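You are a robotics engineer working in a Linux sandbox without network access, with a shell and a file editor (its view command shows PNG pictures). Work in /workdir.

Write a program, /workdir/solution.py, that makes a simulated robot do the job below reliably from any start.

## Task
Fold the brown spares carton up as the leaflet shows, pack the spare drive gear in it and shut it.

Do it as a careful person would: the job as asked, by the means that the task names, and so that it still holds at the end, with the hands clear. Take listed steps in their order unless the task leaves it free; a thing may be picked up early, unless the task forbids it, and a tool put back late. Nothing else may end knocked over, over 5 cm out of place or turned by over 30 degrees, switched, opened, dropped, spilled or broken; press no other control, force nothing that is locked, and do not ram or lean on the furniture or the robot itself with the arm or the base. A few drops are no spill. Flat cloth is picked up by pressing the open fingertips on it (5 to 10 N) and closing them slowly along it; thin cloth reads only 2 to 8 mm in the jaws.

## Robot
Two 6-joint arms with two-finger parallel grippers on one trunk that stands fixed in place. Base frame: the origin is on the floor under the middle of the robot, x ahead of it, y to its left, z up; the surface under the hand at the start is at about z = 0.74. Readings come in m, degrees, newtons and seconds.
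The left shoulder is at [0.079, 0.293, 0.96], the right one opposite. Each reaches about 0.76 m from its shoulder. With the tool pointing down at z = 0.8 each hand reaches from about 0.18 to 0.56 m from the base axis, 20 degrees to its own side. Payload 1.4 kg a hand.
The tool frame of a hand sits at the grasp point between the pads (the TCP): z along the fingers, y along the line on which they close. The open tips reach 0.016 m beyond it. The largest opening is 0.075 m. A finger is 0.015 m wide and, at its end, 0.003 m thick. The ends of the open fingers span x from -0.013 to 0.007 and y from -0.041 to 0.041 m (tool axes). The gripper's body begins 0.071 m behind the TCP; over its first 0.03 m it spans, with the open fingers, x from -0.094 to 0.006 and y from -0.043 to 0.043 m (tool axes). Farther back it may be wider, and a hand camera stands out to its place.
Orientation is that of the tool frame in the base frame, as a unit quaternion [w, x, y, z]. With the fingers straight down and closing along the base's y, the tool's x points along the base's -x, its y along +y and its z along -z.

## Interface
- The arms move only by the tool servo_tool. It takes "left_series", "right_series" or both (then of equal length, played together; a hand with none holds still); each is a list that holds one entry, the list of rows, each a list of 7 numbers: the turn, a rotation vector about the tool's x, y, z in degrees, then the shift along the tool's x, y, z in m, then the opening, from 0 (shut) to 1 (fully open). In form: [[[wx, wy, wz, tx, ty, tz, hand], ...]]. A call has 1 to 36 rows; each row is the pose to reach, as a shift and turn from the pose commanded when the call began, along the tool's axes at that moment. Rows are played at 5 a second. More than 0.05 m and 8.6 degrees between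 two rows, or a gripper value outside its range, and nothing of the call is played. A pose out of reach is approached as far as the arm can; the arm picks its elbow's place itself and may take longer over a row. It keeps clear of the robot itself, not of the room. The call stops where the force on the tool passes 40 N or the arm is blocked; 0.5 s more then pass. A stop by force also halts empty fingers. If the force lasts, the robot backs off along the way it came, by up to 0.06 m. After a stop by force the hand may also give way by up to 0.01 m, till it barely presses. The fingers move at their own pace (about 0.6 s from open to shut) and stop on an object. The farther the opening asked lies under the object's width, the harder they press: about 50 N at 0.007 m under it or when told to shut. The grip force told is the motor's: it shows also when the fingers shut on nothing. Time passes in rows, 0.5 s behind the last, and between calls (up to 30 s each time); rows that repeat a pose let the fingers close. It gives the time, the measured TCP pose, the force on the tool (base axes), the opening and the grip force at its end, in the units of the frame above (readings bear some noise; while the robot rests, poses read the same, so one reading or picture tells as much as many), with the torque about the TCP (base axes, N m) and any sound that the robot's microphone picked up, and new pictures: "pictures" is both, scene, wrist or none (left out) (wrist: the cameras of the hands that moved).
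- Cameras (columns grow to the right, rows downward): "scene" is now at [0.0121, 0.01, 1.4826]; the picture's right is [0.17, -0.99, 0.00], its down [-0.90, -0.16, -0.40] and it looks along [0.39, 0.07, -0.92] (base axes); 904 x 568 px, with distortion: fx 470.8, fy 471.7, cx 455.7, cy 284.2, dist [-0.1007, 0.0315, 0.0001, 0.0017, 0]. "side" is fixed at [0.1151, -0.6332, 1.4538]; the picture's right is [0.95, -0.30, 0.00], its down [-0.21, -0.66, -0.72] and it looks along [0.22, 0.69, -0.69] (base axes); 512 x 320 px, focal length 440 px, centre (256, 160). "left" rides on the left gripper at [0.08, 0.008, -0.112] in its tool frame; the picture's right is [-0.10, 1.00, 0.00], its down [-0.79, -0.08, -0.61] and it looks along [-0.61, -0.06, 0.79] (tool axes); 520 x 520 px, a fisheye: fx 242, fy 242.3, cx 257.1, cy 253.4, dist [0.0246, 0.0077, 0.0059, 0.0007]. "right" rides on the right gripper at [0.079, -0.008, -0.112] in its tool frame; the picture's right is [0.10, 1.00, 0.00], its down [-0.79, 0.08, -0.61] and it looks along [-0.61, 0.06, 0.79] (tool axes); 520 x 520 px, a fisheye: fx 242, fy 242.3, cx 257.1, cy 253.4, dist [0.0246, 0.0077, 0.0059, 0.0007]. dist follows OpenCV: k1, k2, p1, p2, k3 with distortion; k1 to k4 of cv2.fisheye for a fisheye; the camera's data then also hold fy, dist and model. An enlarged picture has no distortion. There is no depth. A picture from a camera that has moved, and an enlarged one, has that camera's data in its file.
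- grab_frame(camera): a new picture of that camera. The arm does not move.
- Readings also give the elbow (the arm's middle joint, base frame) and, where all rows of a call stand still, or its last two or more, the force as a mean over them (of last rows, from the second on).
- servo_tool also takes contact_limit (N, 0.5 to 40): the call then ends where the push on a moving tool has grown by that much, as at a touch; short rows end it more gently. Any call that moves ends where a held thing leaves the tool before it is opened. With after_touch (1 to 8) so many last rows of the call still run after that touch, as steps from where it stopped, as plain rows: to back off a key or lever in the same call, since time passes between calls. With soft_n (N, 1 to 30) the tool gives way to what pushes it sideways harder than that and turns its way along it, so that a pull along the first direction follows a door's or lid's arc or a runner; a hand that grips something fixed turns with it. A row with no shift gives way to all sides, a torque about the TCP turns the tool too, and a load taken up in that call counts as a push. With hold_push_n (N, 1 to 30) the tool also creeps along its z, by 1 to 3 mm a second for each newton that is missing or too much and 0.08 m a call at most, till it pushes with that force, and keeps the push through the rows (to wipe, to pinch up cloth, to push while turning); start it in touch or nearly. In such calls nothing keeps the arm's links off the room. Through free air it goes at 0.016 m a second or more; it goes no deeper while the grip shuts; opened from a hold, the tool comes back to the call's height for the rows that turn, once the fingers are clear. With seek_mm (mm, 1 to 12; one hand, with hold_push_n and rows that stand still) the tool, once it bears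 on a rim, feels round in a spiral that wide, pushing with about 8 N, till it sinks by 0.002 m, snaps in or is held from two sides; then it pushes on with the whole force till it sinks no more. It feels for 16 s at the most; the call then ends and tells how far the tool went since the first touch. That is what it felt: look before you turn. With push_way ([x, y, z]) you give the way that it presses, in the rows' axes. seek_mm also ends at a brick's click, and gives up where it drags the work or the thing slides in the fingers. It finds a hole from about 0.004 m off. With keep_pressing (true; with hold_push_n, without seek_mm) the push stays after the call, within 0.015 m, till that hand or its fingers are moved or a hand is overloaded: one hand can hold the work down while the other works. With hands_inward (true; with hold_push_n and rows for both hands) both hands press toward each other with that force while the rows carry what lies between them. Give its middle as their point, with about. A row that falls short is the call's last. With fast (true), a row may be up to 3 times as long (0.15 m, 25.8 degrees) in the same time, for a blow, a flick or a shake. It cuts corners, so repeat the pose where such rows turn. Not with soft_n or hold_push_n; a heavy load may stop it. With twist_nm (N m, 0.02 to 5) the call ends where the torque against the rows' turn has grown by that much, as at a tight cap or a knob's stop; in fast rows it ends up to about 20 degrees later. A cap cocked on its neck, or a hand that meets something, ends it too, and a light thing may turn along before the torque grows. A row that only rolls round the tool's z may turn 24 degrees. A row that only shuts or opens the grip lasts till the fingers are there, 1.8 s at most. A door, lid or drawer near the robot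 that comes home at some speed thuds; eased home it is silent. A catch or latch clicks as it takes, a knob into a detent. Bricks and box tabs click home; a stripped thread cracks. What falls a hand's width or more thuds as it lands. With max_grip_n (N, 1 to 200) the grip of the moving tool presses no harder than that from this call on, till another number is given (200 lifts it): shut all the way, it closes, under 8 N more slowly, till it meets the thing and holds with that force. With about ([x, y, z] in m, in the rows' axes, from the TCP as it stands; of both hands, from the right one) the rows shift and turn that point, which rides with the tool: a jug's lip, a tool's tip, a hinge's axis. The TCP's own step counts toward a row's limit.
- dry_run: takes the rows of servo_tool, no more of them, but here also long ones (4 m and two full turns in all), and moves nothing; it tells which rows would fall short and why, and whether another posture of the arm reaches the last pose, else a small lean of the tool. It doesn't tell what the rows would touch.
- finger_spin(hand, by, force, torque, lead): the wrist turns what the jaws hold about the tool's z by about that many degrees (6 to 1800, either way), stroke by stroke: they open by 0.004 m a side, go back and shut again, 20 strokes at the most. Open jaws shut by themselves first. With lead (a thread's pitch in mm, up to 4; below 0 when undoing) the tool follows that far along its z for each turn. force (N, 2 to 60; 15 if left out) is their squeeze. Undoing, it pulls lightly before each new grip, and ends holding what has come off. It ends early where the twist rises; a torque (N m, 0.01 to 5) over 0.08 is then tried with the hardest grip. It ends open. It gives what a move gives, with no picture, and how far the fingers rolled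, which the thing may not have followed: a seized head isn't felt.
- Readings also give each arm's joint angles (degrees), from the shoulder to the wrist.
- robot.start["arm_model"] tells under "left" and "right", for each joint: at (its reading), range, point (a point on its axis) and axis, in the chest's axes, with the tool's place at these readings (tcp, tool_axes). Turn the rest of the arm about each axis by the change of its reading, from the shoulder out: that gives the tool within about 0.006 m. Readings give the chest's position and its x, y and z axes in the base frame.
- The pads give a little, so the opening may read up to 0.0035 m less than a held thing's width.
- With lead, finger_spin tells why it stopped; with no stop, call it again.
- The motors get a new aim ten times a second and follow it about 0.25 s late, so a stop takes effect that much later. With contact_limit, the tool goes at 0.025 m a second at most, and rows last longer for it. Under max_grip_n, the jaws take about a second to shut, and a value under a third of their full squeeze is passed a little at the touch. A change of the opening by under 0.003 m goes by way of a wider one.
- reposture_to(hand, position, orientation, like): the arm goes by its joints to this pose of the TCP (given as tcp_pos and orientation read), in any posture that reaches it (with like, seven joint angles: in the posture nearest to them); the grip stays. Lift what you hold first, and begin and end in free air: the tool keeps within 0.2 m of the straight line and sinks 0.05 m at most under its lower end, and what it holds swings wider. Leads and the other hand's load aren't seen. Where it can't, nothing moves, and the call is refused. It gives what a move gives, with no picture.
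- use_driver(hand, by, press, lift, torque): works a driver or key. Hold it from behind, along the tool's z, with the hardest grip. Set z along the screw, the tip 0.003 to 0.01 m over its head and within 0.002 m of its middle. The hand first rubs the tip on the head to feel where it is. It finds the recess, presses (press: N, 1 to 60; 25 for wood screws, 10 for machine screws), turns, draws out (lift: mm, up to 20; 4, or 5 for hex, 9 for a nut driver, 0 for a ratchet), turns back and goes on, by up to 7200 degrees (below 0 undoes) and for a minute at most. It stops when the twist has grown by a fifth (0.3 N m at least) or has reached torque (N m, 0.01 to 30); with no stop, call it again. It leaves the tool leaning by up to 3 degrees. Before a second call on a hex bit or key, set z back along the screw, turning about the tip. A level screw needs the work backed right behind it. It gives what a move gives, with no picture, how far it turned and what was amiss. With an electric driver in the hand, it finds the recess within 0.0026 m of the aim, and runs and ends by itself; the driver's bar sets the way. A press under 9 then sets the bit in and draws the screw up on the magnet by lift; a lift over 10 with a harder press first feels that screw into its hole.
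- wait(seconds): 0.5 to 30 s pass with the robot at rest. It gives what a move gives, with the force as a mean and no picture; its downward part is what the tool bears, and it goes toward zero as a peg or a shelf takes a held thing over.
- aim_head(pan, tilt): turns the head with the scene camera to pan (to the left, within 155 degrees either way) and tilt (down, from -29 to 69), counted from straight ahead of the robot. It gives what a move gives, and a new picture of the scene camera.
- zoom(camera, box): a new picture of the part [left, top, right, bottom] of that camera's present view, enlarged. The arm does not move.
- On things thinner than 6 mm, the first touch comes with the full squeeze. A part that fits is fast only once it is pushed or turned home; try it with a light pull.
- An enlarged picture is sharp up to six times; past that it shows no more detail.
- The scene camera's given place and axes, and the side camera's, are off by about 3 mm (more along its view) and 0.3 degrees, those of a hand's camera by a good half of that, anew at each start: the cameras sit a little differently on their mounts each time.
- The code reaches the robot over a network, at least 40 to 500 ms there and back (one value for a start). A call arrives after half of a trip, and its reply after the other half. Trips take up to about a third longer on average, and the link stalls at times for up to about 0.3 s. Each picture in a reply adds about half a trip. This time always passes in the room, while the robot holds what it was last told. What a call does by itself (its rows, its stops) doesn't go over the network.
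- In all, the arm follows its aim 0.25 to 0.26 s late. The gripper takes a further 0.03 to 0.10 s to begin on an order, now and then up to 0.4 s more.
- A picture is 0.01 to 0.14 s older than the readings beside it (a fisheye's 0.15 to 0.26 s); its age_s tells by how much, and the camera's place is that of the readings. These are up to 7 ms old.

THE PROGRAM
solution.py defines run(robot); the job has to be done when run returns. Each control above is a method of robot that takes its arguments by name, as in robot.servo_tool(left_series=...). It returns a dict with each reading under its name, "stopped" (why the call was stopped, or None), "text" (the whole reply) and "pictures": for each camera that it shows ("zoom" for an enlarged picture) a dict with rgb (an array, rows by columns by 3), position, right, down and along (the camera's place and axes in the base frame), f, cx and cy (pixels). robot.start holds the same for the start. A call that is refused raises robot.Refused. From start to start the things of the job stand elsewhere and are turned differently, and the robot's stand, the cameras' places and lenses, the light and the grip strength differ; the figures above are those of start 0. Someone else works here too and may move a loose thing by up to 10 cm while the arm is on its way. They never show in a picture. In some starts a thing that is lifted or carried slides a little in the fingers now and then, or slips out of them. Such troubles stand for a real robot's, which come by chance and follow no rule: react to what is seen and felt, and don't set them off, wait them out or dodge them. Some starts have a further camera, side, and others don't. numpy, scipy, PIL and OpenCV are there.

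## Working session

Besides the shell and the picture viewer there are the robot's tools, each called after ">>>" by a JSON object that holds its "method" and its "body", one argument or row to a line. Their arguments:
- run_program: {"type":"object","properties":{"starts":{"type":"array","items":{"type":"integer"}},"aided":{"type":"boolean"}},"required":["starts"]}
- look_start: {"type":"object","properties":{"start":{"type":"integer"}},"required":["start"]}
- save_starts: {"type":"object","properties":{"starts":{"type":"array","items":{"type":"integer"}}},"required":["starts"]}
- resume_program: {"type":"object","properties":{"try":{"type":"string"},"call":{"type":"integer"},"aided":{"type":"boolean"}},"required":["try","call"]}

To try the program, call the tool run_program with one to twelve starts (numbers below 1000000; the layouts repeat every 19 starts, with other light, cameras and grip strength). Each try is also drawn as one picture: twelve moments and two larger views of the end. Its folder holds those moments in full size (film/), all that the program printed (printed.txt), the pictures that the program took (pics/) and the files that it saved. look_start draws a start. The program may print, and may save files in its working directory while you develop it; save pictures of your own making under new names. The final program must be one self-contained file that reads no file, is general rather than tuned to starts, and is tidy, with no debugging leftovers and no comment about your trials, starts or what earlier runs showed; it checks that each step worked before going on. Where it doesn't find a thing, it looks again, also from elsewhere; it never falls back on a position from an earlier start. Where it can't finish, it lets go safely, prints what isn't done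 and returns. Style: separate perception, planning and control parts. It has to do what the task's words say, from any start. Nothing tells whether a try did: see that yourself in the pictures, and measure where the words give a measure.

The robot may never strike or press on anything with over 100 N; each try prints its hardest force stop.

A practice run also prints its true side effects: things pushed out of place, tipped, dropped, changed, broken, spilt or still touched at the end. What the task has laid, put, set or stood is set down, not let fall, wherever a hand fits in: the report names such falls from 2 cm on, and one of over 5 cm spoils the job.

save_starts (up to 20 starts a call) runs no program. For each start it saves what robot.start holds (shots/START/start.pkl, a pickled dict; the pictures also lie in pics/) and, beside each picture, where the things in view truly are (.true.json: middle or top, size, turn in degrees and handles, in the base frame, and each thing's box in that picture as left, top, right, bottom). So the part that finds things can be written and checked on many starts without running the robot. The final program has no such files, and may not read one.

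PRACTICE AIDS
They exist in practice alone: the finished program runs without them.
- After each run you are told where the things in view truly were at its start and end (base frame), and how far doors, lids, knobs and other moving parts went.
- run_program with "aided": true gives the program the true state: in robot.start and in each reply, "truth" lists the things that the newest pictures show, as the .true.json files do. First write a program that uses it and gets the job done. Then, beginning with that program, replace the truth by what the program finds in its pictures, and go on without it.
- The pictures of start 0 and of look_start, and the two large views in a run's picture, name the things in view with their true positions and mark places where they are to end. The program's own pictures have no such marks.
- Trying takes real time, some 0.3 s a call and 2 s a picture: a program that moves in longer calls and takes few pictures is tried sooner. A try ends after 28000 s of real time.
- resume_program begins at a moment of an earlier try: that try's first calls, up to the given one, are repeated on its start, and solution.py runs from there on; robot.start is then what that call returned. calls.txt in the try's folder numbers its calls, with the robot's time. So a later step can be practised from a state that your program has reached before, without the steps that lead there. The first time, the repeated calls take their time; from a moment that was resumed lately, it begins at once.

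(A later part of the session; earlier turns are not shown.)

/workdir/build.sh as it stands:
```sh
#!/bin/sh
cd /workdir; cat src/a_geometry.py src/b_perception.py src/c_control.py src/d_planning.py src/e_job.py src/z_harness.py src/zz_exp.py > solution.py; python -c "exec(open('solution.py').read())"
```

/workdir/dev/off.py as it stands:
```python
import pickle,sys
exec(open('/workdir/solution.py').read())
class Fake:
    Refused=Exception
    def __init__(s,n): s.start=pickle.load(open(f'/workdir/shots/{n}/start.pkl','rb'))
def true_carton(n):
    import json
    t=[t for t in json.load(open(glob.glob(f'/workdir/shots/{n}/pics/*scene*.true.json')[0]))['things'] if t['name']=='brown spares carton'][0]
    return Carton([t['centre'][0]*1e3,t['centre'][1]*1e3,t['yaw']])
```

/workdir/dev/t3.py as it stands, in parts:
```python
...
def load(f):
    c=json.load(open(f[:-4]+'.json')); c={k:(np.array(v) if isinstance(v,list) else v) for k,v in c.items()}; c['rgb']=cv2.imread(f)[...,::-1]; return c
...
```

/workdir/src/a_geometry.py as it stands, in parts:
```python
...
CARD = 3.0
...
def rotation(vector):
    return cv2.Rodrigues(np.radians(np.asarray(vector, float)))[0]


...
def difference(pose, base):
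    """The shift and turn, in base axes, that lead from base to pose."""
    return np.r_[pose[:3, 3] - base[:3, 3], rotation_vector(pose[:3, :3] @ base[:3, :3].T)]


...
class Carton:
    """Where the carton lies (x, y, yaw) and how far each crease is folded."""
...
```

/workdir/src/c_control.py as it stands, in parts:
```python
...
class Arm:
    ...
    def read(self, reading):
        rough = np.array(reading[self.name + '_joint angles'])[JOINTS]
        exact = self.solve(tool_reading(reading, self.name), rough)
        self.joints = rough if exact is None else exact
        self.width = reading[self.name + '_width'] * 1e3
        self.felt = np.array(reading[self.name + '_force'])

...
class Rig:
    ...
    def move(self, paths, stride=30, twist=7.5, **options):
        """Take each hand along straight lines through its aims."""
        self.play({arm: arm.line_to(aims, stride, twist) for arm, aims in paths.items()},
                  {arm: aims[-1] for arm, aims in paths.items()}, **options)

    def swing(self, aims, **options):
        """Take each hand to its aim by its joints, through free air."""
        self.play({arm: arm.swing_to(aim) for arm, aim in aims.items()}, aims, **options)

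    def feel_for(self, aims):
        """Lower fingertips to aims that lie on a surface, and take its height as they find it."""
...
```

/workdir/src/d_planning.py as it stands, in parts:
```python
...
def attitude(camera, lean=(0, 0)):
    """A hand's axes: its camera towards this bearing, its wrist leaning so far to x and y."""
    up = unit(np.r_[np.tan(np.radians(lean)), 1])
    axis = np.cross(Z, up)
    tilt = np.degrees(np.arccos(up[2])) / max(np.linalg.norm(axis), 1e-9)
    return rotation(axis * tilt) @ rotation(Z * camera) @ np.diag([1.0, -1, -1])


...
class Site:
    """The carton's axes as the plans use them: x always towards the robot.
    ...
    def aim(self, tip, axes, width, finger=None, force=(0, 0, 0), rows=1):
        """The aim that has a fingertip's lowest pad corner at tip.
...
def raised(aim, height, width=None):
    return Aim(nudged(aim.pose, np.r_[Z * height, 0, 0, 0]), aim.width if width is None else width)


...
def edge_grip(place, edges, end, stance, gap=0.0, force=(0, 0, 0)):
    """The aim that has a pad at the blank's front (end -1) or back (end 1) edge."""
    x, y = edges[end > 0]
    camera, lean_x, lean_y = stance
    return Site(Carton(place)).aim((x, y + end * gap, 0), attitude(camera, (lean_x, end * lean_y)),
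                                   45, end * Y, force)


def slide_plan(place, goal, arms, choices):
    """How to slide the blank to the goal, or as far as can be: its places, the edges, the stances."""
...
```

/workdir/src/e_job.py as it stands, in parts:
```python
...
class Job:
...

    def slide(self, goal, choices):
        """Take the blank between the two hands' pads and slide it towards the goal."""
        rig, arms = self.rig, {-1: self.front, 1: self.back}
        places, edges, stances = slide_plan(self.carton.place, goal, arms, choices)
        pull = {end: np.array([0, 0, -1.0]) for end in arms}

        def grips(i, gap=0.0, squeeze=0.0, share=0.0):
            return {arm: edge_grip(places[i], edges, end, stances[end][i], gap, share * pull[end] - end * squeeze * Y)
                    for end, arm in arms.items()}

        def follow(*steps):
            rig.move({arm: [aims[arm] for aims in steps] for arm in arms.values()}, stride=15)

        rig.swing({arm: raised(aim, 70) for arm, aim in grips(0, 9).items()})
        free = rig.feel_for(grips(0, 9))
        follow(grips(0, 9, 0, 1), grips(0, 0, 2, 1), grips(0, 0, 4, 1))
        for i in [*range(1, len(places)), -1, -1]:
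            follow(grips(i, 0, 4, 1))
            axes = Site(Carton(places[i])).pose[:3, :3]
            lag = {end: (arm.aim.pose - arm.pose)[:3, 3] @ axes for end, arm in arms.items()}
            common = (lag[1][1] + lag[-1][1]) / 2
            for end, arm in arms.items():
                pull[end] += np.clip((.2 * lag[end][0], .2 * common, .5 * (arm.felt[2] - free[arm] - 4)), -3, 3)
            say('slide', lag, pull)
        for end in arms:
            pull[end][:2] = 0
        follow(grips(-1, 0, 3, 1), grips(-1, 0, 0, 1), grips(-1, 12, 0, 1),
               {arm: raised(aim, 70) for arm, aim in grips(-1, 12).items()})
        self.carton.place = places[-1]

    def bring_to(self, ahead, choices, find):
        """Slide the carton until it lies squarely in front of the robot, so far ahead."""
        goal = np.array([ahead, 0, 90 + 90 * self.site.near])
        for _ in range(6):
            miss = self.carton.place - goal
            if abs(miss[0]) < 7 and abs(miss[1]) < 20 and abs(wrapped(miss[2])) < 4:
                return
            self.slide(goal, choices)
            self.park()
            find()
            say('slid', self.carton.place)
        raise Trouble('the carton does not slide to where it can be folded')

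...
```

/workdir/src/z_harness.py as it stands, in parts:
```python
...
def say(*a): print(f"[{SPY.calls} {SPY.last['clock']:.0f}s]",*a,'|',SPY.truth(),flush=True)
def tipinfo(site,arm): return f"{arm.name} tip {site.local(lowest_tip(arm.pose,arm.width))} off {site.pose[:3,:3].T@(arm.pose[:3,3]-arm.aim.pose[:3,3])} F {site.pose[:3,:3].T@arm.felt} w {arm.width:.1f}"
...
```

>>> {"method": "run_program", "body": {
  "starts": [13,8],
  "aided": true
}}

```text
start 13: the program ran to its end; ended at 158 s after 66 calls; force stops 0; side effects: spares carton is still touched; spares carton right side is still touched; picture: runs/029_start13/film.png
truly, at the start (base frame, m): brown spares carton middle [0.319, -0.048, 0.741], turned -177.0 degrees; spare drive gear middle [0.301, 0.349, 0.759], turned 88.0 degrees; brown spares carton inside top [0.319, -0.05, 0.743], turned -177.0 degrees; brown spares carton right side middle [0.215, -0.054, 0.741], turned to -0.0 degrees (shut 90.0, open 0.0); brown spares carton back wall middle [0.323, -0.137, 0.741], turned to -0.0 degrees (shut 90.0, open 0.0); brown spares carton right back ear middle [0.22, -0.141, 0.741], turned to 0.0 degrees (shut 90.0, open 0.0); brown spares carton front wall middle [0.314, 0.041, 0.741], turned to -0.0 degrees (shut 90.0, open 0.0); brown spares carton right front ear middle [0.211, 0.034, 0.741], turned to -0.0 degrees (shut 90.0, open 0.0); brown spares carton wall top middle [0.313, 0.072, 0.741], turned to -0.0 degrees (shut 90.0, open 0.0); brown spares carton inner wall middle [0.311, 0.102, 0.741], turned to -0.0 degrees (shut 90.0, open 0.0); brown spares carton left side middle [0.423, -0.043, 0.741], turned to -0.0 degrees (shut 90.0, open 0.0); brown spares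 carton lid middle [0.328, -0.221, 0.741], turned to -0.0 degrees (shut 90.0, open 0.0); brown spares carton left back ear middle [0.427, -0.13, 0.741], turned to 0.0 degrees (shut 90.0, open 0.0); brown spares carton right lid wing middle [0.236, -0.229, 0.741], turned to 0.0 degrees (shut 90.0, open 0.0); brown spares carton left front ear middle [0.418, 0.045, 0.741], turned to -0.0 degrees (shut 90.0, open 0.0); brown spares carton left lid wing middle [0.42, -0.219, 0.741], turned to 0.0 degrees (shut 90.0, open 0.0)
truly, at the end (base frame, m): brown spares carton middle [0.367, -0.001, 0.741], turned 174.0 degrees; spare drive gear middle [0.301, 0.349, 0.759], turned 88.0 degrees; brown spares carton inside top [0.367, -0.003, 0.743], turned 174.0 degrees; brown spares carton right side middle [0.264, 0.009, 0.741], turned to 0.0 degrees (shut 90.0, open 0.0); brown spares carton back wall middle [0.358, -0.09, 0.742], turned to 0.3 degrees (shut 90.0, open 0.0); brown spares carton right front ear middle [0.272, 0.096, 0.742], turned to 0.2 degrees (shut 90.0, open 0.0); brown spares carton left back ear middle [0.444, -0.097, 0.767], turned to -1.3 degrees (shut 90.0, open 0.0); brown spares carton left side middle [0.453, -0.01, 0.768], turned to 70.4 degrees (shut 90.0, open 0.0); brown spares carton right back ear middle [0.255, -0.078, 0.742], turned to 0.3 degrees (shut 90.0, open 0.0); brown spares carton lid middle [0.35, -0.174, 0.742], turned to -0.3 degrees (shut 90.0, open 0.0); brown spares carton left lid wing middle [0.441, -0.186, 0.742], turned to 0.0 degrees (shut 90.0, open 0.0); brown spares carton front wall middle [0.376, 0.087, 0.742], turned to 0.6 degrees (shut 90.0, open 0.0); brown spares carton left front ear middle [0.462, 0.077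, 0.767], turned to -1.2 degrees (shut 90.0, open 0.0); brown spares carton right lid wing middle [0.258, -0.167, 0.742], turned to 0.0 degrees (shut 90.0, open 0.0); brown spares carton wall top middle [0.379, 0.118, 0.742], turned to 0.0 degrees (shut 90.0, open 0.0); brown spares carton inner wall middle [0.382, 0.149, 0.742], turned to -0.0 degrees (shut 90.0, open 0.0)
truly, parts that move: brown spares carton right side turns from 90 (shut) to 0 (open) degrees: -0 at the start, -0 to 0.9 on the way, 0 at the end; brown spares carton back wall turns from 90 (shut) to 0 (open) degrees: -0 at the start, -0 to 0.3 on the way, 0.3 at the end; brown spares carton right back ear turns from 90 (shut) to 0 (open) degrees: 0 at the start, 0 to 0.3 on the way, 0.3 at the end; brown spares carton front wall turns from 90 (shut) to 0 (open) degrees: -0 at the start, -0 to 0.6 on the way, 0.6 at the end; brown spares carton right front ear turns from 90 (shut) to 0 (open) degrees: -0 at the start, -0 to 0.2 on the way, 0.2 at the end; brown spares carton wall top turns from 90 (shut) to 0 (open) degrees: -0 at the start, -0 to -0 on the way, 0 at the end; brown spares carton inner wall turns from 90 (shut) to 0 (open) degrees: -0 at the start, -0 to -0 on the way, -0 at the end; brown spares carton left side turns from 90 (shut) to 0 (open) degrees: -0 at the start, -0 to 135.2 on the way, 70.4 at the end
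.3] off [ 5.5  2.8 -2.9] F [-8.3  1.1 -0.7] w 40.7 | [308.  -1. 741.] -178.0 t0 LS=28
[35 90s] bent left tip [-50.2 -32.9  25.2] off [-0.9  1.8  1.3] F [-4.5  1.2  3.3] w 40.3 | [308.  -1. 741.] -178.0 t0 LFE=-2 LBE=-2 LS=135
[39 100s] seen [296.6  -0.4 181.8] {('side', -1): 71} | [308.   0. 741.] -178.0 t0 LFE=-1 LBE=-1 LS=71
  cpu 0.4
[40 102s] CHECKPOINT after far_side call 40 | [308.   0. 741.] -178.0 t0 LFE=-1 LBE=-1 LS=71
   touch left -0.6 4.6
   touch right 1.4 13.3
[45 110s] slide {-1: array([-3.8, -1.3,  0.3]), 1: array([ 0.9,  1.4, -0.7])} {-1: array([-0.8,  0. , -1.6]), 1: array([ 0.2,  0. , -2.5])} | [331.  -2. 741.] -179.0 t0 LFE=-1 LBE=-1 LS=71
[46 111s] slide {-1: array([-1.3, -2.4,  0.5]), 1: array([-0.8,  1. , -0.1])} {-1: array([-1. , -0.1, -3.8]), 1: array([ 0. , -0.1, -5.3])} | [358.  -2. 742.] 180.0 t0 LFE=-1 LBE=-1 LS=71
[47 112s] slide {-1: array([-0.1, -2.3,  0.3]), 1: array([-0.5,  1.1,  0.3])} {-1: array([-1. , -0.2, -5.2]), 1: array([-0.1, -0.2, -7.1])} | [358.  -2. 742.] 180.0 t0 LFE=-1 LBE=-1 LS=71
[48 113s] slide {-1: array([ 0.2, -2.2,  0.4]), 1: array([-0.6,  1. ,  0.4])} {-1: array([-1. , -0.4, -5.2]), 1: array([-0.2, -0.4, -7.1])} | [359.  -2. 742.] 180.0 t0 LFE=-1 LBE=-1 LS=71
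[52 120s] seen [347.7  -1.8 179.8] {} | [359.  -2. 742.] 180.0 t0 LFE=-1 LBE=-1 LS=71
[52 120s] slid [347.7  -1.8 179.8] | [359.  -2. 742.] 180.0 t0 LFE=-1 LBE=-1 LS=71
   touch left 1.9 11.2
[58 137s] first left tip [ 84.2 -28.8  31.5] off [-39.2   6.3   7.4] F [-0.2  0.2 -3.3] w 40.1 | [365.  -2. 741.] 176.0 t0 LFE=-1 LBE=-1 LS=70
[59 140s] second left tip [100.9 -30.3  27.8] off [-23.9   4.7   2.5] F [ 0.1  1.1 -2.2] w 40.1 | [364.  -2. 741.] 176.0 t0 LFE=-1 LBE=-1 LS=70
[61 145s] first left tip [ 83.1 -29.6  31.6] off [-40.    5.7   7.8] F [ 0.4  1.5 -3.4] w 40.1 | [366.  -1. 741.] 175.0 t0 LFE=-1 LBE=-1 LS=70 RS=1
[62 148s] second left tip [101.  -30.   29.1] off [-23.8   5.1   3.8] F [-0.2  0.9 -2.4] w 40.1 | [366.  -1. 741.] 175.0 t0 LFE=-1 LBE=-1 LS=70 RS=1
[64 153s] first left tip [ 83.2 -29.5  31.6] off [-40.    5.8   7.7] F [ 0.5  1.2 -1.9] w 40.1 | [367.  -1. 741.] 174.0 t0 LFE=-1 LBE=-1 LS=70 RS=1 FW=1
[65 156s] second left tip [101.9 -29.9  28.9] off [-23.    5.1   3.5] F [ 0.7  1.  -2.6] w 40.1 | [367.  -1. 741.] 174.0 t0 LFE=-1 LBE=-1 LS=70 RS=1 FW=1
[66 158s] FAILED Trouble('a panel does not come up from the table') ['run:1180', 'near_side:1093', 'raise_side:1079', 'scoop:1068'] | [367.  -1. 741.] 174.0 t0 LFE=-1 LBE=-1 LS=70 FW=1

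start 8: the program ran to its end; ended at 28 s after 14 calls; force stops 1, the hardest at 40 N; side effects: spares carton inner is still touched; picture: runs/029_start8/film.png
truly, at the start (base frame, m): brown spares carton middle [0.36, -0.005, 0.741], turned -156.0 degrees; spare drive gear middle [0.487, 0.202, 0.759], turned -17.0 degrees; brown spares carton inside top [0.361, -0.007, 0.743], turned -156.0 degrees; brown spares carton right back ear middle [0.3, -0.127, 0.741], turned to 0.0 degrees (shut 90.0, open 0.0); brown spares carton back wall middle [0.396, -0.087, 0.741], turned to -0.0 degrees (shut 90.0, open 0.0); brown spares carton right side middle [0.265, -0.047, 0.741], turned to -0.0 degrees (shut 90.0, open 0.0); brown spares carton right lid wing middle [0.346, -0.203, 0.741], turned to 0.0 degrees (shut 90.0, open 0.0); brown spares carton lid middle [0.43, -0.164, 0.741], turned to -0.0 degrees (shut 90.0, open 0.0); brown spares carton right front ear middle [0.23, 0.034, 0.741], turned to -0.0 degrees (shut 90.0, open 0.0); brown spares carton front wall middle [0.324, 0.077, 0.741], turned to -0.0 degrees (shut 90.0, open 0.0); brown spares carton left back ear middle [0.491, -0.044, 0.741], turned to 0.0 degrees (shut 90.0, open 0.0); brown spares carton left side middle [0.456, 0.037, 0.741], turned to -0.0 degrees (shut 90.0, open 0.0); brown spares carton wall top middle [0.312, 0.105, 0.741], turned to -0.0 degrees (shut 90.0, open 0.0); brown spares carton left lid wing middle [0.515, -0.13, 0.741], turned to 0.0 degrees (shut 90.0, open 0.0); brown spares carton lid flap middle [0.461, -0.236, 0.741], turned to -0.0 degrees (shut 90.0, open 0.0); brown spares carton inner wall middle [0.3, 0.133, 0.741], turned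 to -0.0 degrees (shut 90.0, open 0.0)
truly, at the end (base frame, m): brown spares carton middle [0.325, 0.001, 0.742], turned -170.0 degrees; spare drive gear middle [0.487, 0.202, 0.759], turned -17.0 degrees; brown spares carton inside top [0.325, 0.0, 0.743], turned -170.0 degrees; brown spares carton lid flap middle [0.367, -0.248, 0.742], turned to -0.0 degrees (shut 90.0, open 0.0); brown spares carton inner wall middle [0.3, 0.15, 0.742], turned to -0.0 degrees (shut 90.0, open 0.0); brown spares carton wall top middle [0.305, 0.12, 0.742], turned to -0.0 degrees (shut 90.0, open 0.0); brown spares carton front wall middle [0.31, 0.09, 0.742], turned to 0.0 degrees (shut 90.0, open 0.0); brown spares carton lid middle [0.354, -0.169, 0.742], turned to 0.1 degrees (shut 90.0, open 0.0); brown spares carton left lid wing middle [0.445, -0.157, 0.742], turned to 0.0 degrees (shut 90.0, open 0.0); brown spares carton left front ear middle [0.413, 0.105, 0.742], turned to 0.0 degrees (shut 90.0, open 0.0); brown spares carton right lid wing middle [0.263, -0.187, 0.742], turned to 0.0 degrees (shut 90.0, open 0.0); brown spares carton right front ear middle [0.208, 0.071, 0.742], turned to 0.0 degrees (shut 90.0, open 0.0); brown spares carton back wall middle [0.34, -0.087, 0.741], turned to 0.0 degrees (shut 90.0, open 0.0); brown spares carton left side middle [0.427, 0.019, 0.742], turned to 0.0 degrees (shut 90.0, open 0.0); brown spares carton right side middle [0.222, -0.016, 0.742], turned to -0.0 degrees (shut 90.0, open 0.0); brown spares carton left back ear middle [0.442, -0.068, 0.742], turned to 0.1 degrees (shut 90.0, open 0.0)
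truly, parts that move: brown spares carton right back ear turns from 90 (shut) to 0 (open) degrees: 0 at the start, 0 to 0.1 on the way, 0.1 at the end; brown spares carton back wall turns from 90 (shut) to 0 (open) degrees: -0 at the start, -0 to 0.1 on the way, 0 at the end; brown spares carton right side turns from 90 (shut) to 0 (open) degrees: -0 at the start, -0 to -0 on the way, -0 at the end; brown spares carton right lid wing turns from 90 (shut) to 0 (open) degrees: 0 at the start, 0 to 0 on the way, 0 at the end; brown spares carton lid turns from 90 (shut) to 0 (open) degrees: -0 at the start, -0 to 0.1 on the way, 0.1 at the end; brown spares carton right front ear turns from 90 (shut) to 0 (open) degrees: -0 at the start, -0 to -0 on the way, 0 at the end; brown spares carton front wall turns from 90 (shut) to 0 (open) degrees: -0 at the start, -0 to 0.2 on the way, 0 at the end; brown spares carton left back ear turns from 90 (shut) to 0 (open) degrees: 0 at the start, 0 to 0.1 on the way, 0.1 at the end
calibration [1.7 0.7 1.2 0.4 1.8] [(array([-0.2,  0. ,  0.2,  0.4, -0.9,  5.8]), array([ 0.2,  0. , -0. ]), array([  80.5,    8.6, -113.8])), (array([ 0.3,  1.1, -0.9,  2.5,  1.7, -1.7]), array([0.8, 0.9, 0. ]), array([  78.8,   -6.4, -112.3]))] [-7.6 -6.5  2.3 -0.2 -0.  -0.3] [357.3  -9.1 203.2]
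  cpu 1.1
[6 15s] CHECKPOINT after survey call 6 | [360.  -5. 741.] -156.0 t0 
   touch left 0.6 11.8
   touch right -0.5 6.4
[12 25s] slide {-1: array([ 1.2, -3.8, -1.5]), 1: array([13.9, -0.9, -0.4])} {-1: array([ 0.2, -0.5, -3.7]), 1: array([ 2.8, -0.5, -1.2])} | [354.  -5. 742.] -160.0 t0 
[13 26s] slide {-1: array([ 0.4, -1.5, -0.3]), 1: array([18.6,  1.4,  0.4])} {-1: array([ 0.3, -0.5, -6.2]), 1: array([ 5.8, -0.5,  1.6])} | [341.   0. 741.] -165.0 t0 
  NOTE 14 stopped in row 3 (right hand): the force on the tool passed its limit at 40 N (the readings are from after the stop); the commanded pose is now the measured one ['stopped in row 3 (right hand): the force on the tool passed its limit at 40 N (the readings are from after the stop); the commanded pose is now the measured one']
[14 28s] FAILED Trouble('a move was cut short') ['run:1180', 'arrange:1027', 'bring_to:1020', 'slide:1000', 'follow:994', 'move:647', 'play:1166', 'play:639'] | [325.   1. 742.] -170.0 t0
```

```bash
cd /workdir && cat runs/029_start13/printed.txt | cut -c1-260
```

```text
calibration [4.7 2.  1.6 0.9 1.2] [(array([ 0.1,  1.2, -0.7,  3.7,  2.2, -0.4]), array([ 0.6, -0.5,  0.1]), array([  78. ,    8.9, -109.7])), (array([ 0.7, -0.4,  0.6,  1.7, -0.3, -1.4]), array([-0.1,  0.4,  0.1]), array([  79.3,   -6.4, -112.7]))] [-3.1  0.8 
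  cpu 1.1
[6 16s] CHECKPOINT after survey call 6 | [319. -48. 741.] -177.0 t0 
   touch left -0.4 6.1
   touch right 2.1 11.6
[11 26s] slide {-1: array([-1.3, -3. , -0.5]), 1: array([ 1.8, -0.8, -0.3])} {-1: array([-0.3, -0.4, -2.6]), 1: array([ 0.4, -0.4, -4. ])} | [315. -29. 742.] -178.0 t0 
[12 28s] slide {-1: array([-0.3, -5.5, -0.9]), 1: array([ 5.6, -4.2,  0.6])} {-1: array([-0.3, -1.3, -4.7]), 1: array([ 1.5, -1.3, -4.4])} | [313. -10. 742.] -179.0 t0 
[13 29s] slide {-1: array([-0.9, -5.5, -0.5]), 1: array([ 4.6, -3.5,  0.8])} {-1: array([-0.5, -2.2, -5. ]), 1: array([ 2.4, -2.2, -3.4])} | [313.  -9. 742.] -179.0 t0 
[14 30s] slide {-1: array([-0.5, -0.3,  0.4]), 1: array([-4. ,  1.5, -0.4])} {-1: array([-0.6, -2.1, -4.5]), 1: array([ 1.6, -2.1, -5.4])} | [309.  -3. 742.] 180.0 t0 
[17 35s] slid [299.1  -2.4 179.5] | [309.  -4. 742.] 180.0 t0 
calibration [1.4 1.6 1.2 1.5 0.6 0.5 1.5 0.5 1.1 1.1 1.9 1.2 1.6 1.1 1.6 1.7] [(array([ 0.3,  0.8, -0.4,  3.7,  2.2,  0.1]), array([ 1.3, -2.6, -0.7]), array([  78. ,    8.9, -109.7])), (array([ 0.2, -0.5,  0.8,  1.4, -0.2, -2.3]), array([-0.2,  2.8, -0.1]), a
  cpu 2.2
[24 61s] CHECKPOINT after arrange call 24 | [309.  -4. 742.] 180.0 t0 
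   touch left 1.9 6.1
[30 75s] first left tip [-73.2 -43.4  18.8] off [49.7 -7.1 -4.9] F [-0.6 -0.3 -0.2] w 40.1 | [308.  -2. 741.] -179.0 t0 
[31 79s] second left tip [-96.  -38.8  21.9] off [28.8 -3.2 -3.5] F [ 2.8 -3.5  0.7] w 40.1 | [308.  -2. 741.] -179.0 t0 LS=3
[33 84s] first left tip [-120.8  -33.6   21.7] off [ 6.2  1.5 -5.4] F [-11.3  -0.2  -0.5] w 41.0 | [308.  -1. 741.] -179.0 t0 LS=25
[34 87s] second left tip [-121.4  -32.3   24.3] off [ 5.5  2.8 -2.9] F [-8.3  1.1 -0.7] w 40.7 | [308.  -1. 741.] -178.0 t0 LS=28
[35 90s] bent left tip [-50.2 -32.9  25.2] off [-0.9  1.8  1.3] F [-4.5  1.2  3.3] w 40.3 | [308.  -1. 741.] -178.0 t0 LFE=-2 LBE=-2 LS=135
[39 100s] seen [296.6  -0.4 181.8] {('side', -1): 71} | [308.   0. 741.] -178.0 t0 LFE=-1 LBE=-1 LS=71
  cpu 0.4
[40 102s] CHECKPOINT after far_side call 40 | [308.   0. 741.] -178.0 t0 LFE=-1 LBE=-1 LS=71
   touch left -0.6 4.6
   touch right 1.4 13.3
[45 110s] slide {-1: array([-3.8, -1.3,  0.3]), 1: array([ 0.9,  1.4, -0.7])} {-1: array([-0.8,  0. , -1.6]), 1: array([ 0.2,  0. , -2.5])} | [331.  -2. 741.] -179.0 t0 LFE=-1 LBE=-1 LS=71
[46 111s] slide {-1: array([-1.3, -2.4,  0.5]), 1: array([-0.8,  1. , -0.1])} {-1: array([-1. , -0.1, -3.8]), 1: array([ 0. , -0.1, -5.3])} | [358.  -2. 742.] 180.0 t0 LFE=-1 LBE=-1 LS=71
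[47 112s] slide {-1: array([-0.1, -2.3,  0.3]), 1: array([-0.5,  1.1,  0.3])} {-1: array([-1. , -0.2, -5.2]), 1: array([-0.1, -0.2, -7.1])} | [358.  -2. 742.] 180.0 t0 LFE=-1 LBE=-1 LS=71
[48 113s] slide {-1: array([ 0.2, -2.2,  0.4]), 1: array([-0.6,  1. ,  0.4])} {-1: array([-1. , -0.4, -5.2]), 1: array([-0.2, -0.4, -7.1])} | [359.  -2. 742.] 180.0 t0 LFE=-1 LBE=-1 LS=71
[52 120s] seen [347.7  -1.8 179.8] {} | [359.  -2. 742.] 180.0 t0 LFE=-1 LBE=-1 LS=71
[52 120s] slid [347.7  -1.8 179.8] | [359.  -2. 742.] 180.0 t0 LFE=-1 LBE=-1 LS=71
   touch left 1.9 11.2
[58 137s] first left tip [ 84.2 -28.8  31.5] off [-39.2   6.3   7.4] F [-0.2  0.2 -3.3] w 40.1 | [365.  -2. 741.] 176.0 t0 LFE=-1 LBE=-1 LS=70
[59 140s] second left tip [100.9 -30.3  27.8] off [-23.9   4.7   2.5] F [ 0.1  1.1 -2.2] w 40.1 | [364.  -2. 741.] 176.0 t0 LFE=-1 LBE=-1 LS=70
[61 145s] first left tip [ 83.1 -29.6  31.6] off [-40.    5.7   7.8] F [ 0.4  1.5 -3.4] w 40.1 | [366.  -1. 741.] 175.0 t0 LFE=-1 LBE=-1 LS=70 RS=1
[62 148s] second left tip [101.  -30.   29.1] off [-23.8   5.1   3.8] F [-0.2  0.9 -2.4] w 40.1 | [366.  -1. 741.] 175.0 t0 LFE=-1 LBE=-1 LS=70 RS=1
[64 153s] first left tip [ 83.2 -29.5  31.6] off [-40.    5.8   7.7] F [ 0.5  1.2 -1.9] w 40.1 | [367.  -1. 741.] 174.0 t0 LFE=-1 LBE=-1 LS=70 RS=1 FW=1
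[65 156s] second left tip [101.9 -29.9  28.9] off [-23.    5.1   3.5] F [ 0.7  1.  -2.6] w 40.1 | [367.  -1. 741.] 174.0 t0 LFE=-1 LBE=-1 LS=70 RS=1 FW=1
[66 158s] FAILED Trouble('a panel does not come up from the table') ['run:1180', 'near_side:1093', 'raise_side:1079', 'scoop:1068'] | [367.  -1. 741.] 174.0 t0 LFE=-1 LBE=-1 LS=70 FW=1
```

View /workdir/runs/029_start13/film.png

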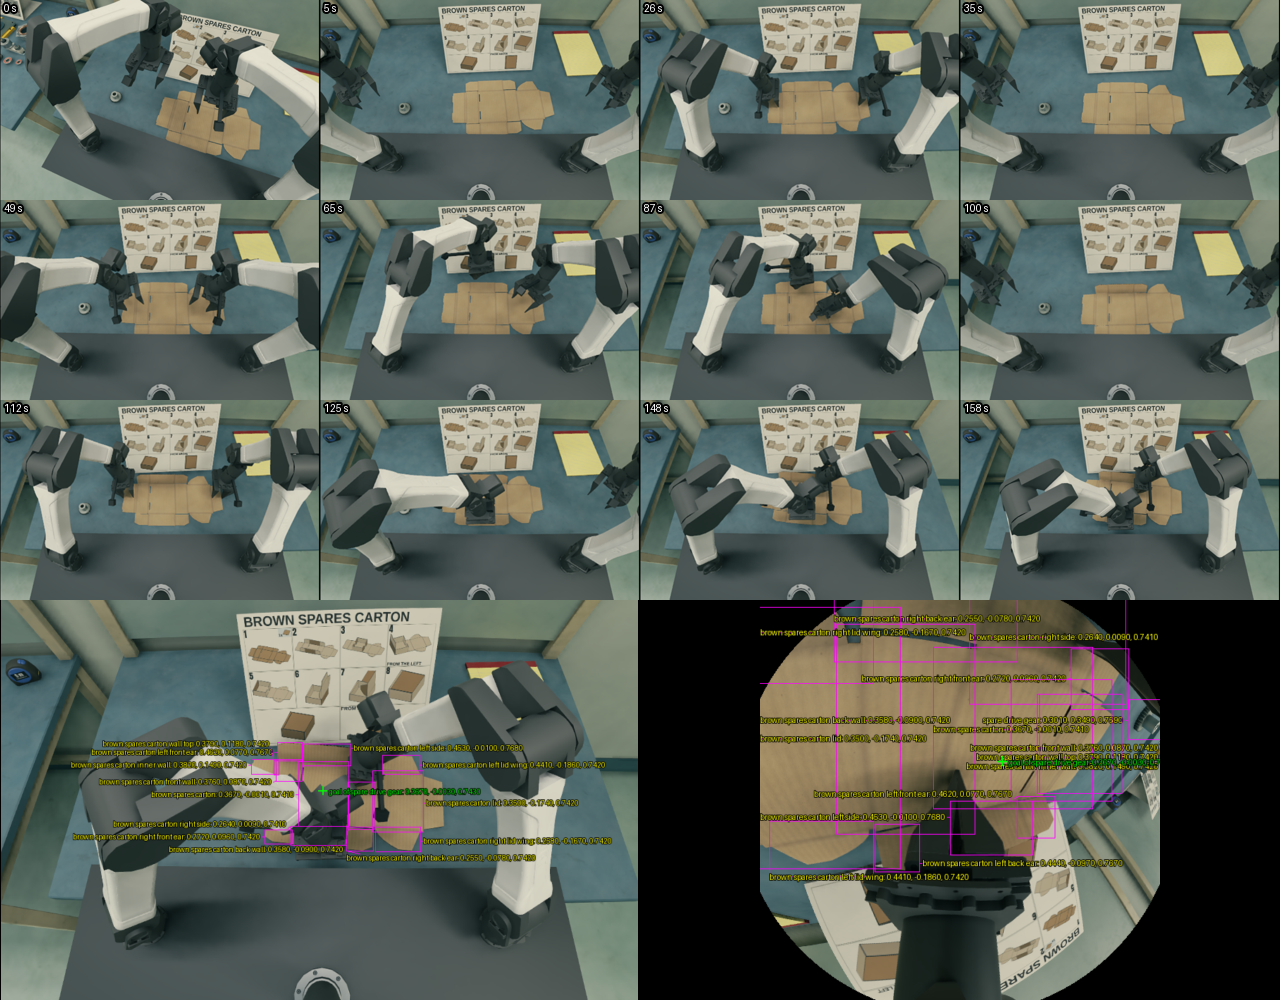

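```bash
cd /workdir && python3 -c "
import pickle,numpy as np
np.set_printoptions(precision=1,suppress=True,linewidth=200)
L=pickle.load(open('runs/029_start8/log.pkl','rb'))
for n,m,c,j,J,f,t in L[6:]:
    print(n,m,'cmd',c,'d',c-j,'F',f,'T',np.round(t,2).tolist(), 'dx',J[:3]@np.radians(c-j))
"; cat dev/sim.py | head -80
```

```text
left True cmd [ 23.8  11.9 128.6  31.5  84.1  41.1] d [-0.2 -0.1 -0.2  0.3 -0.2  0. ] F [ 1.2 -1.4 -1.3] T [0.0, 0.04, -0.05] dx [0.5 0.2 1.4]
right True cmd [  4.5  47.2  73.   60.9  78.9 -17. ] d [ 0.2  0.3 -0.3  0.2 -0.   0.3] F [-3.8  0.4  0.2] T [0.0, -0.03, 0.01] dx [-0.2  1.9 -0.8]
left True cmd [ 23.8  22.8 133.2  16.   84.1  41.1] d [ 0.  -0.2  0.1  0.3 -0.2  0.1] F [-0.8 -0.5  2.7] T [0.04, 0.03, 0.03] dx [-1.1 -0.3  1. ]
right True cmd [  4.5  52.9  77.6  50.4  78.9 -17. ] d [ 0.2  0.5 -0.4 -0.1 -0.   0.3] F [ 5.7  0.4 -0.4] T [0.04, 0.02, -0.01] dx [ 0.7  1.8 -2.5]
left True cmd [ 23.8  24.7 133.5  13.7  84.1  41.1] d [-0.1  0.5  0.  -0.5  0.   0. ] F [-1.8  1.8 14.5] T [0.32, 0.17, -0.09] dx [ 0.5  0.4 -2.3]
right True cmd [  4.5  54.   78.   49.   78.9 -17. ] d [ 0.2  0.5 -0.4 -0.2 -0.   0.3] F [-0.4 -0.5  1.5] T [-0.04, 0.03, 0.0] dx [ 1.   1.8 -2.4]
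left False cmd [ 23.8  24.7 133.5  13.7  84.1  41.1] d [-0.1  0.4  0.1 -0.6  0.1  0.1] F [-0.3  1.3 12.9] T [0.21, 0.13, -0.02] dx [ 0.5  0.4 -2.3]
right True cmd [  4.5  54.3  78.1  48.6  78.9 -17. ] d [ 0.2  0.7 -0.3 -0.5 -0.   0.3] F [-4.1 -1.1  6. ] T [-0.06, -0.1, 0.0] dx [ 0.9  1.6 -4.6]
left True cmd [ 25.1  25.  131.6  12.8  82.5  43.3] d [ 0.2 -0.1  0.3 -2.4 -1.   0.9] F [ 2.1  1.  -1.3] T [0.04, 0.03, -0.06] dx [ 5.9 -7.7  0.9]
right True cmd [  6.   53.2  79.3  49.3  75.9 -14.9] d [ 0.2  0.2  0.1  0.5 -2.9  1. ] F [-0.4 -4.1  3.5] T [-0.16, -0.06, 0.03] dx [-4.5 10.4  0.1]
left True cmd [ 24.   25.5 130.7  14.3  81.4  36.3] d [ 0.3 -0.2  0.3 -1.9 -1.1  0.7] F [-2.4  3.   1.3] T [0.0, -0.04, 0.03] dx [ 4.  -7.2  1. ]
right True cmd [  4.8  45.1  94.8  40.6  75.7 -10.2] d [ 0.3  0.   0.9  2.5 -2.1  1.5] F [ 6.8 -2.   3.3] T [-0.24, -0.01, 0.1] dx [-17.9   7.9  -0.3]
left True cmd [ 23.1  26.3 129.6  16.2  81.   29.5] d [ 0.3 -0.1  0.2 -1.6 -1.3  0.4] F [-3.   3.2  1.6] T [-0.03, -0.04, 0.01] dx [ 3.1 -6.9  0.6]
right True cmd [  3.9  37.9 108.7  35.   75.4  -4.7] d [ 0.3  0.5  0.4  6.3 -1.7  1.9] F [ 9.9 -1.4  9. ] T [-0.39, -0.02, 0.16] dx [-31.5   5.7  -0.3]
left True cmd [ 22.5  27.4 127.8  20.1  81.9  22.9] d [0. 0. 0. 0. 0. 0.] F [2.3 0.  0.5] T [0.03, 0.0, -0.01] dx [0. 0. 0.]
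right True cmd [  3.2  34.3 114.4  28.3  77.9  -3.8] d [0. 0. 0. 0. 0. 0.] F [ 3.1 -0.2 -0.3] T [-0.06, 0.01, -0.07] dx [0. 0. 0.]
exec(open('/workdir/dev/off.py').read()); exec(open('/workdir/dev/guard.py').read())
EXTRA=np.array([-1.2,-2.7,-3.,2.5,9.4,23.5,-17.5,0.,8.])
def fplay(self,rows,aims,**kw):
    tr={a:a.playable(t) for a,t in rows.items()}; n=max(map(len,tr.values())); worst=(999,); body=999; far=0; mg=(99,)
    for i in range(n):
        J={a:(tr[a][min(i,len(tr[a])-1)][0],tr[a][min(i,len(tr[a])-1)][2]) if a in tr else (a.commanded,a.aim.width) for a in self.arms}
        worst=min(worst,gap(self.left,*J[self.left],self.right,*J[self.right],EXTRA,True))
        for a in tr:
            S=spheres(a,*J[a]); S=S[S[:,4]<5]; body=min(body,(S[:,0]-S[:,3]).min()); far=max(far,(S[:,0]+S[:,3]-np.maximum(S[:,2]-TABLE,0)*.25).max())
            m=np.minimum(J[a][0]-a.limits[:,0],a.limits[:,1]-J[a][0]); m[2]=min(m[2],J[a][0][2]-25); mg=min(mg,(m.min(),a.name[0]+str(m.argmin()+1)))
    for a in tr: a.commanded=a.joints=tr[a][-1][0]; a.width=tr[a][-1][2]
    for a,aim in aims.items(): a.aim=aim
    fr=[f for f in traceback.extract_stack() if f.name not in('fplay','move','swing','<module>')][-1]
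    flag='!!' if worst[0]<20 or body<165 or mg[0]<8 else '  '
    if flag=='!!' or VERB: print(f'{flag} {fr.name}:{fr.lineno} rows {n} gap {worst[0]:.0f}{worst[1:]} body {body:.0f} far {far:.0f} margin {mg[0]:.0f} {mg[1]}')
VERB=True
Rig.play=fplay
Rig.feel_for=lambda self,aims:self.move({a:[m] for a,m in aims.items()})
def say(*a): pass
class Rob(Fake):
    def __getattr__(s,k): return lambda **kw:None
def fake_job(place,n=13):
    job=Job(Rob(n)); job.carton=Carton(place)
    for a in job.rig.arms: a.aim=parking(a); a.commanded=a.joints=a.joints_for(a.aim)
    return job
def hand_points(width,skip=0,fingers=(1,-1)):
    P=[]
    for h in np.arange(skip,87,3.):
        x0=-5.5-.93*min(h,80); th=np.interp(h,(0,27,73,87),(3,8,26,26))
        xs=np.linspace(x0,6.5,int((6.5-x0)/4)+2); ts=np.linspace(0,th,int(th/4)+2)
        for s in fingers:
            P+=[(x,s*(width/2+t),TIP-h) for x in xs for t in (0,th)]+[(x,s*(width/2+t),TIP-h) for x in (x0,6.5) for t in ts]
    P+=[(x,y,z) for x in np.arange(-94,7,5) for y in np.arange(-43,44,4.3) for z in (-71,)]+[(x,y,z) for x in (-94,6) for y in np.arange(-43,44,4.3) for z in (-80,-90,-101)]
    P+=[(x,y,z) for x in np.arange(-94,7,5) for y in (-43,43) for z in (-80,-90,-101)]+[(x,y,z) for x in (20,35,50,65,80,95) for y in (-20,0,20) for z in (-98,-130) if x>60 or y==0]
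    return np.array(P)
def card_gap(carton,aim,skip=10,names=None,fingers=(1,-1)):
    P=carried(aim.pose,hand_points(aim.width,skip,fingers)); out={}
    for name,pose in carton.panel_poses().items():
        if names and name not in names: continue
        q=carried(np.linalg.inv(pose),P); st,_,_,n=sides_of(PANELS[name].outline)
        a=(q[:,:2]@n.T-(st*n).sum(1)).max(1); b=np.abs(q[:,2]-1.5)-1.5
        out[name]=np.where((a>0)&(b>0),np.hypot(a,b),np.maximum(a,b)).min()
    return out
def worst(d): k=min(d,key=d.get); return round(d[k],1),k
def folded(place,**k):
    c=Carton(place)
    for n,v in k.items(): c.folds[KEY[n]]=v
    return c
def arms_gap(job,wa,W,ha,Hd):
    jw,jh=W.joints_for(wa),Hd.joints_for(ha)
    if W.margin(jw)<0 or Hd.margin(jh)<0: return -99
    return gap(W,jw,wa.width,Hd,jh,ha.width,EXTRA)
Job.observe=lambda self,*a,**k:self.park()
def _ff(self,aims): self.move({a:[m] for a,m in aims.items()}); return {a:a.felt[2]-4 for a in aims}
Rig.feel_for=_ff
_sc=Job.scoop
def _scoop(self,arm,scoop,push,first):
    self.rig.move({arm:scoop.lift(push,np.linspace(0,first,5)[1:])+scoop.let_down(first)+scoop.lift(8,(9,19,30))})
Job.scoop=_scoop
```

View /workdir/runs/029_start8/film.png

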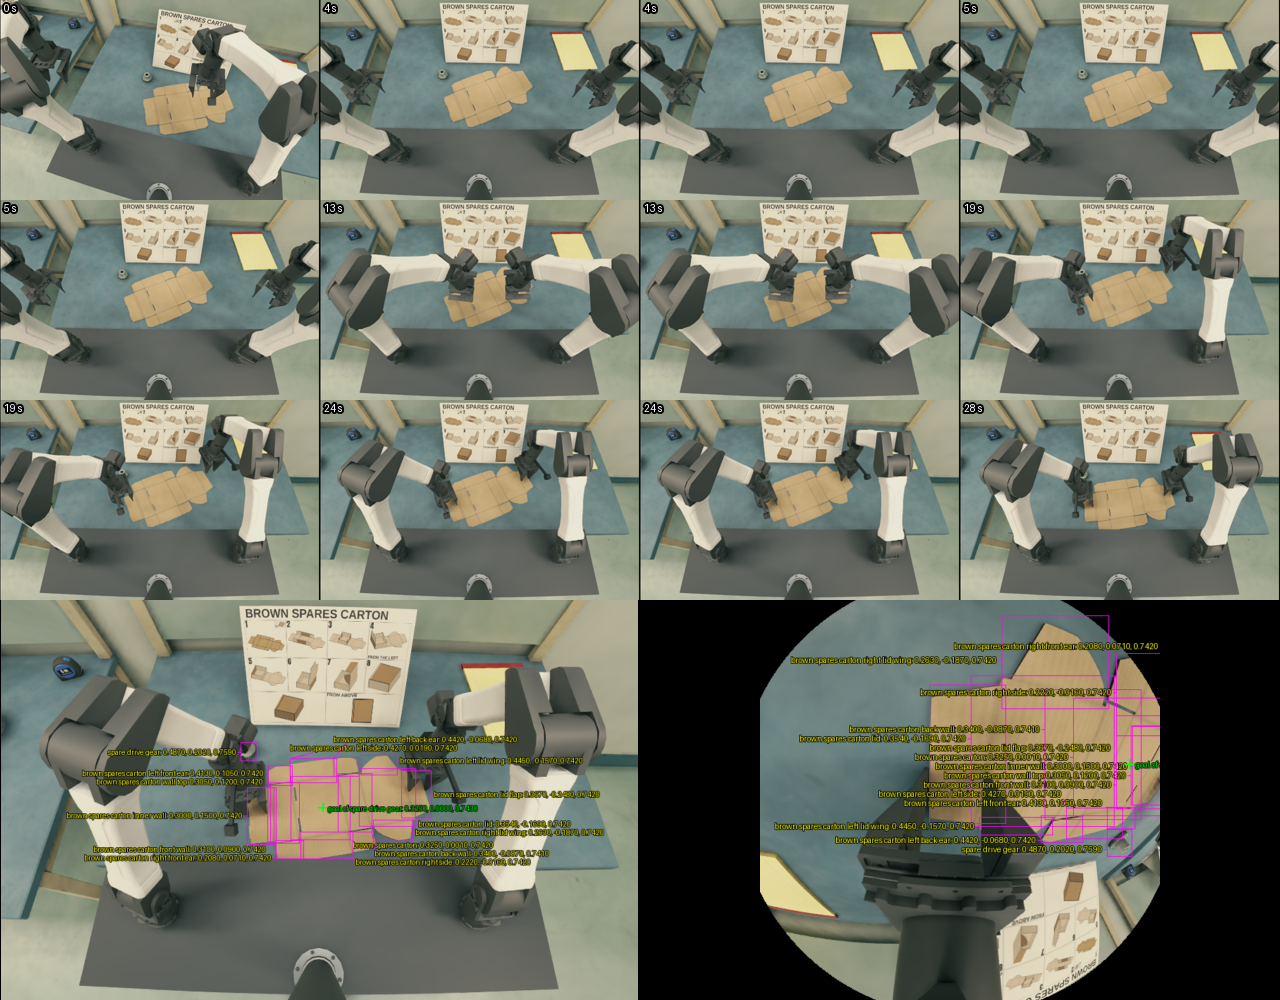

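```bash
cd /workdir && python3 - <<'E'
import re
p='src/e_job.py'; s=open(p).read()
a=s.index("    def slide(self"); b=s.index("    def bring_to")
s=s[:a]+'''    def slide(self, goal, choices):
        """Take the blank between the two hands' pads and, with the tips just off the table, move it."""
        rig, arms = self.rig, {-1: self.front, 1: self.back}
        places, edges, stances = slide_plan(self.carton.place, goal, arms, choices)

        def grips(i, gap=0.0, squeeze=0.0, height=0.0):
            aims = {arm: edge_grip(places[i], edges, end, stances[end][i], gap, -end * squeeze * Y)
                    for end, arm in arms.items()}
            return {arm: raised(aim, height)._replace(load=aim.load, rows=2) for arm, aim in aims.items()}

        def follow(*steps):
            rig.move({arm: [aims[arm] for aims in steps] for arm in arms.values()}, stride=15)

        rig.swing(grips(0, 7, 0, 70))
        rig.feel_for(grips(0, 7))
        follow(grips(0, 7), grips(0, 0, 2), grips(0, 0, 6))
        say('squeezed', *[tipinfo(self.site, arm) for arm in arms.values()])
        follow(*[grips(i, 0, 6, 7) for i in range(len(places))])
        say('moved', *[tipinfo(Site(Carton(places[-1])), arm) for arm in arms.values()])
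        follow(grips(-1, 0, 4, 4), grips(-1, 2, 0, 4), grips(-1, 12, 0, 6), grips(-1, 12, 0, 70))
        self.carton.place = places[-1]

'''+s[b:]
open(p,'w').write(s)
E
cat > src/zz_exp.py <<'E'
def pinch_exp(job, s=-1):
    rig, site, arm = job.rig, job.site, job.front
    way = s * X; crease = np.array([s * 76.5, -10, 0]); L = 55
    axis = np.cross(way, Z)
    def at(d, tilt, gap, press, height=0, rows=1):
        axes = rotation(axis * tilt) @ attitude(-90, (0, 0))
        return site.aim(crease - way * (d + 3) + Z * (CARD + height), axes, gap + 6, -way, -Z * press, rows)._replace(width=gap)
    def info(n): say(n, f"w {arm.width:.1f} g {rig.reading[arm.name+'_grasp_force']} F {arm.felt} off {difference(arm.pose, arm.aim.pose)}")
    rig.swing({arm: at(11, -2.4, 74, 0, 70)})
    rig.move({arm: [at(11, -2.4, 74, 0, 7)]}); info('above')
    for n in range(3):
        rig.move({arm: [at(11, -2.4, 74, 0, 0), at(11, -2.4, 74, 18, -1, 2)]}); info('pressed')
        gap = (66, 66, 65)[n]
        rig.move({arm: [at(11, -2.4, gap, 18, -1, 2)._replace(width=0)]}, max_grip_n=12, settle=4); info('closed')
        gap = arm.width
        for tilts in ((4, 10), (16, 22), (28, 34)):
            rig.move({arm: [at(11, t, gap, 18, -1)._replace(width=0) for t in tilts]}); info(f'tilt {tilts}')
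            gap = max(arm.width, 45)
        rig.move({arm: [at(11, 34, 74, 8, 0, 2), at(11, -2.4, 74, 0, 5)]}); info('released')
    rig.move({arm: [at(11, -2.4, 74, 0, 70)]})
STAGES=['survey','arrange','pinch_exp']
E
./build.sh; tail -3 runs/029_start13/calls.txt | cut -c1-200
```

```text
64 152.8 s servo_tool
65 156.3 s servo_tool
66 158.1 s servo_tool
```

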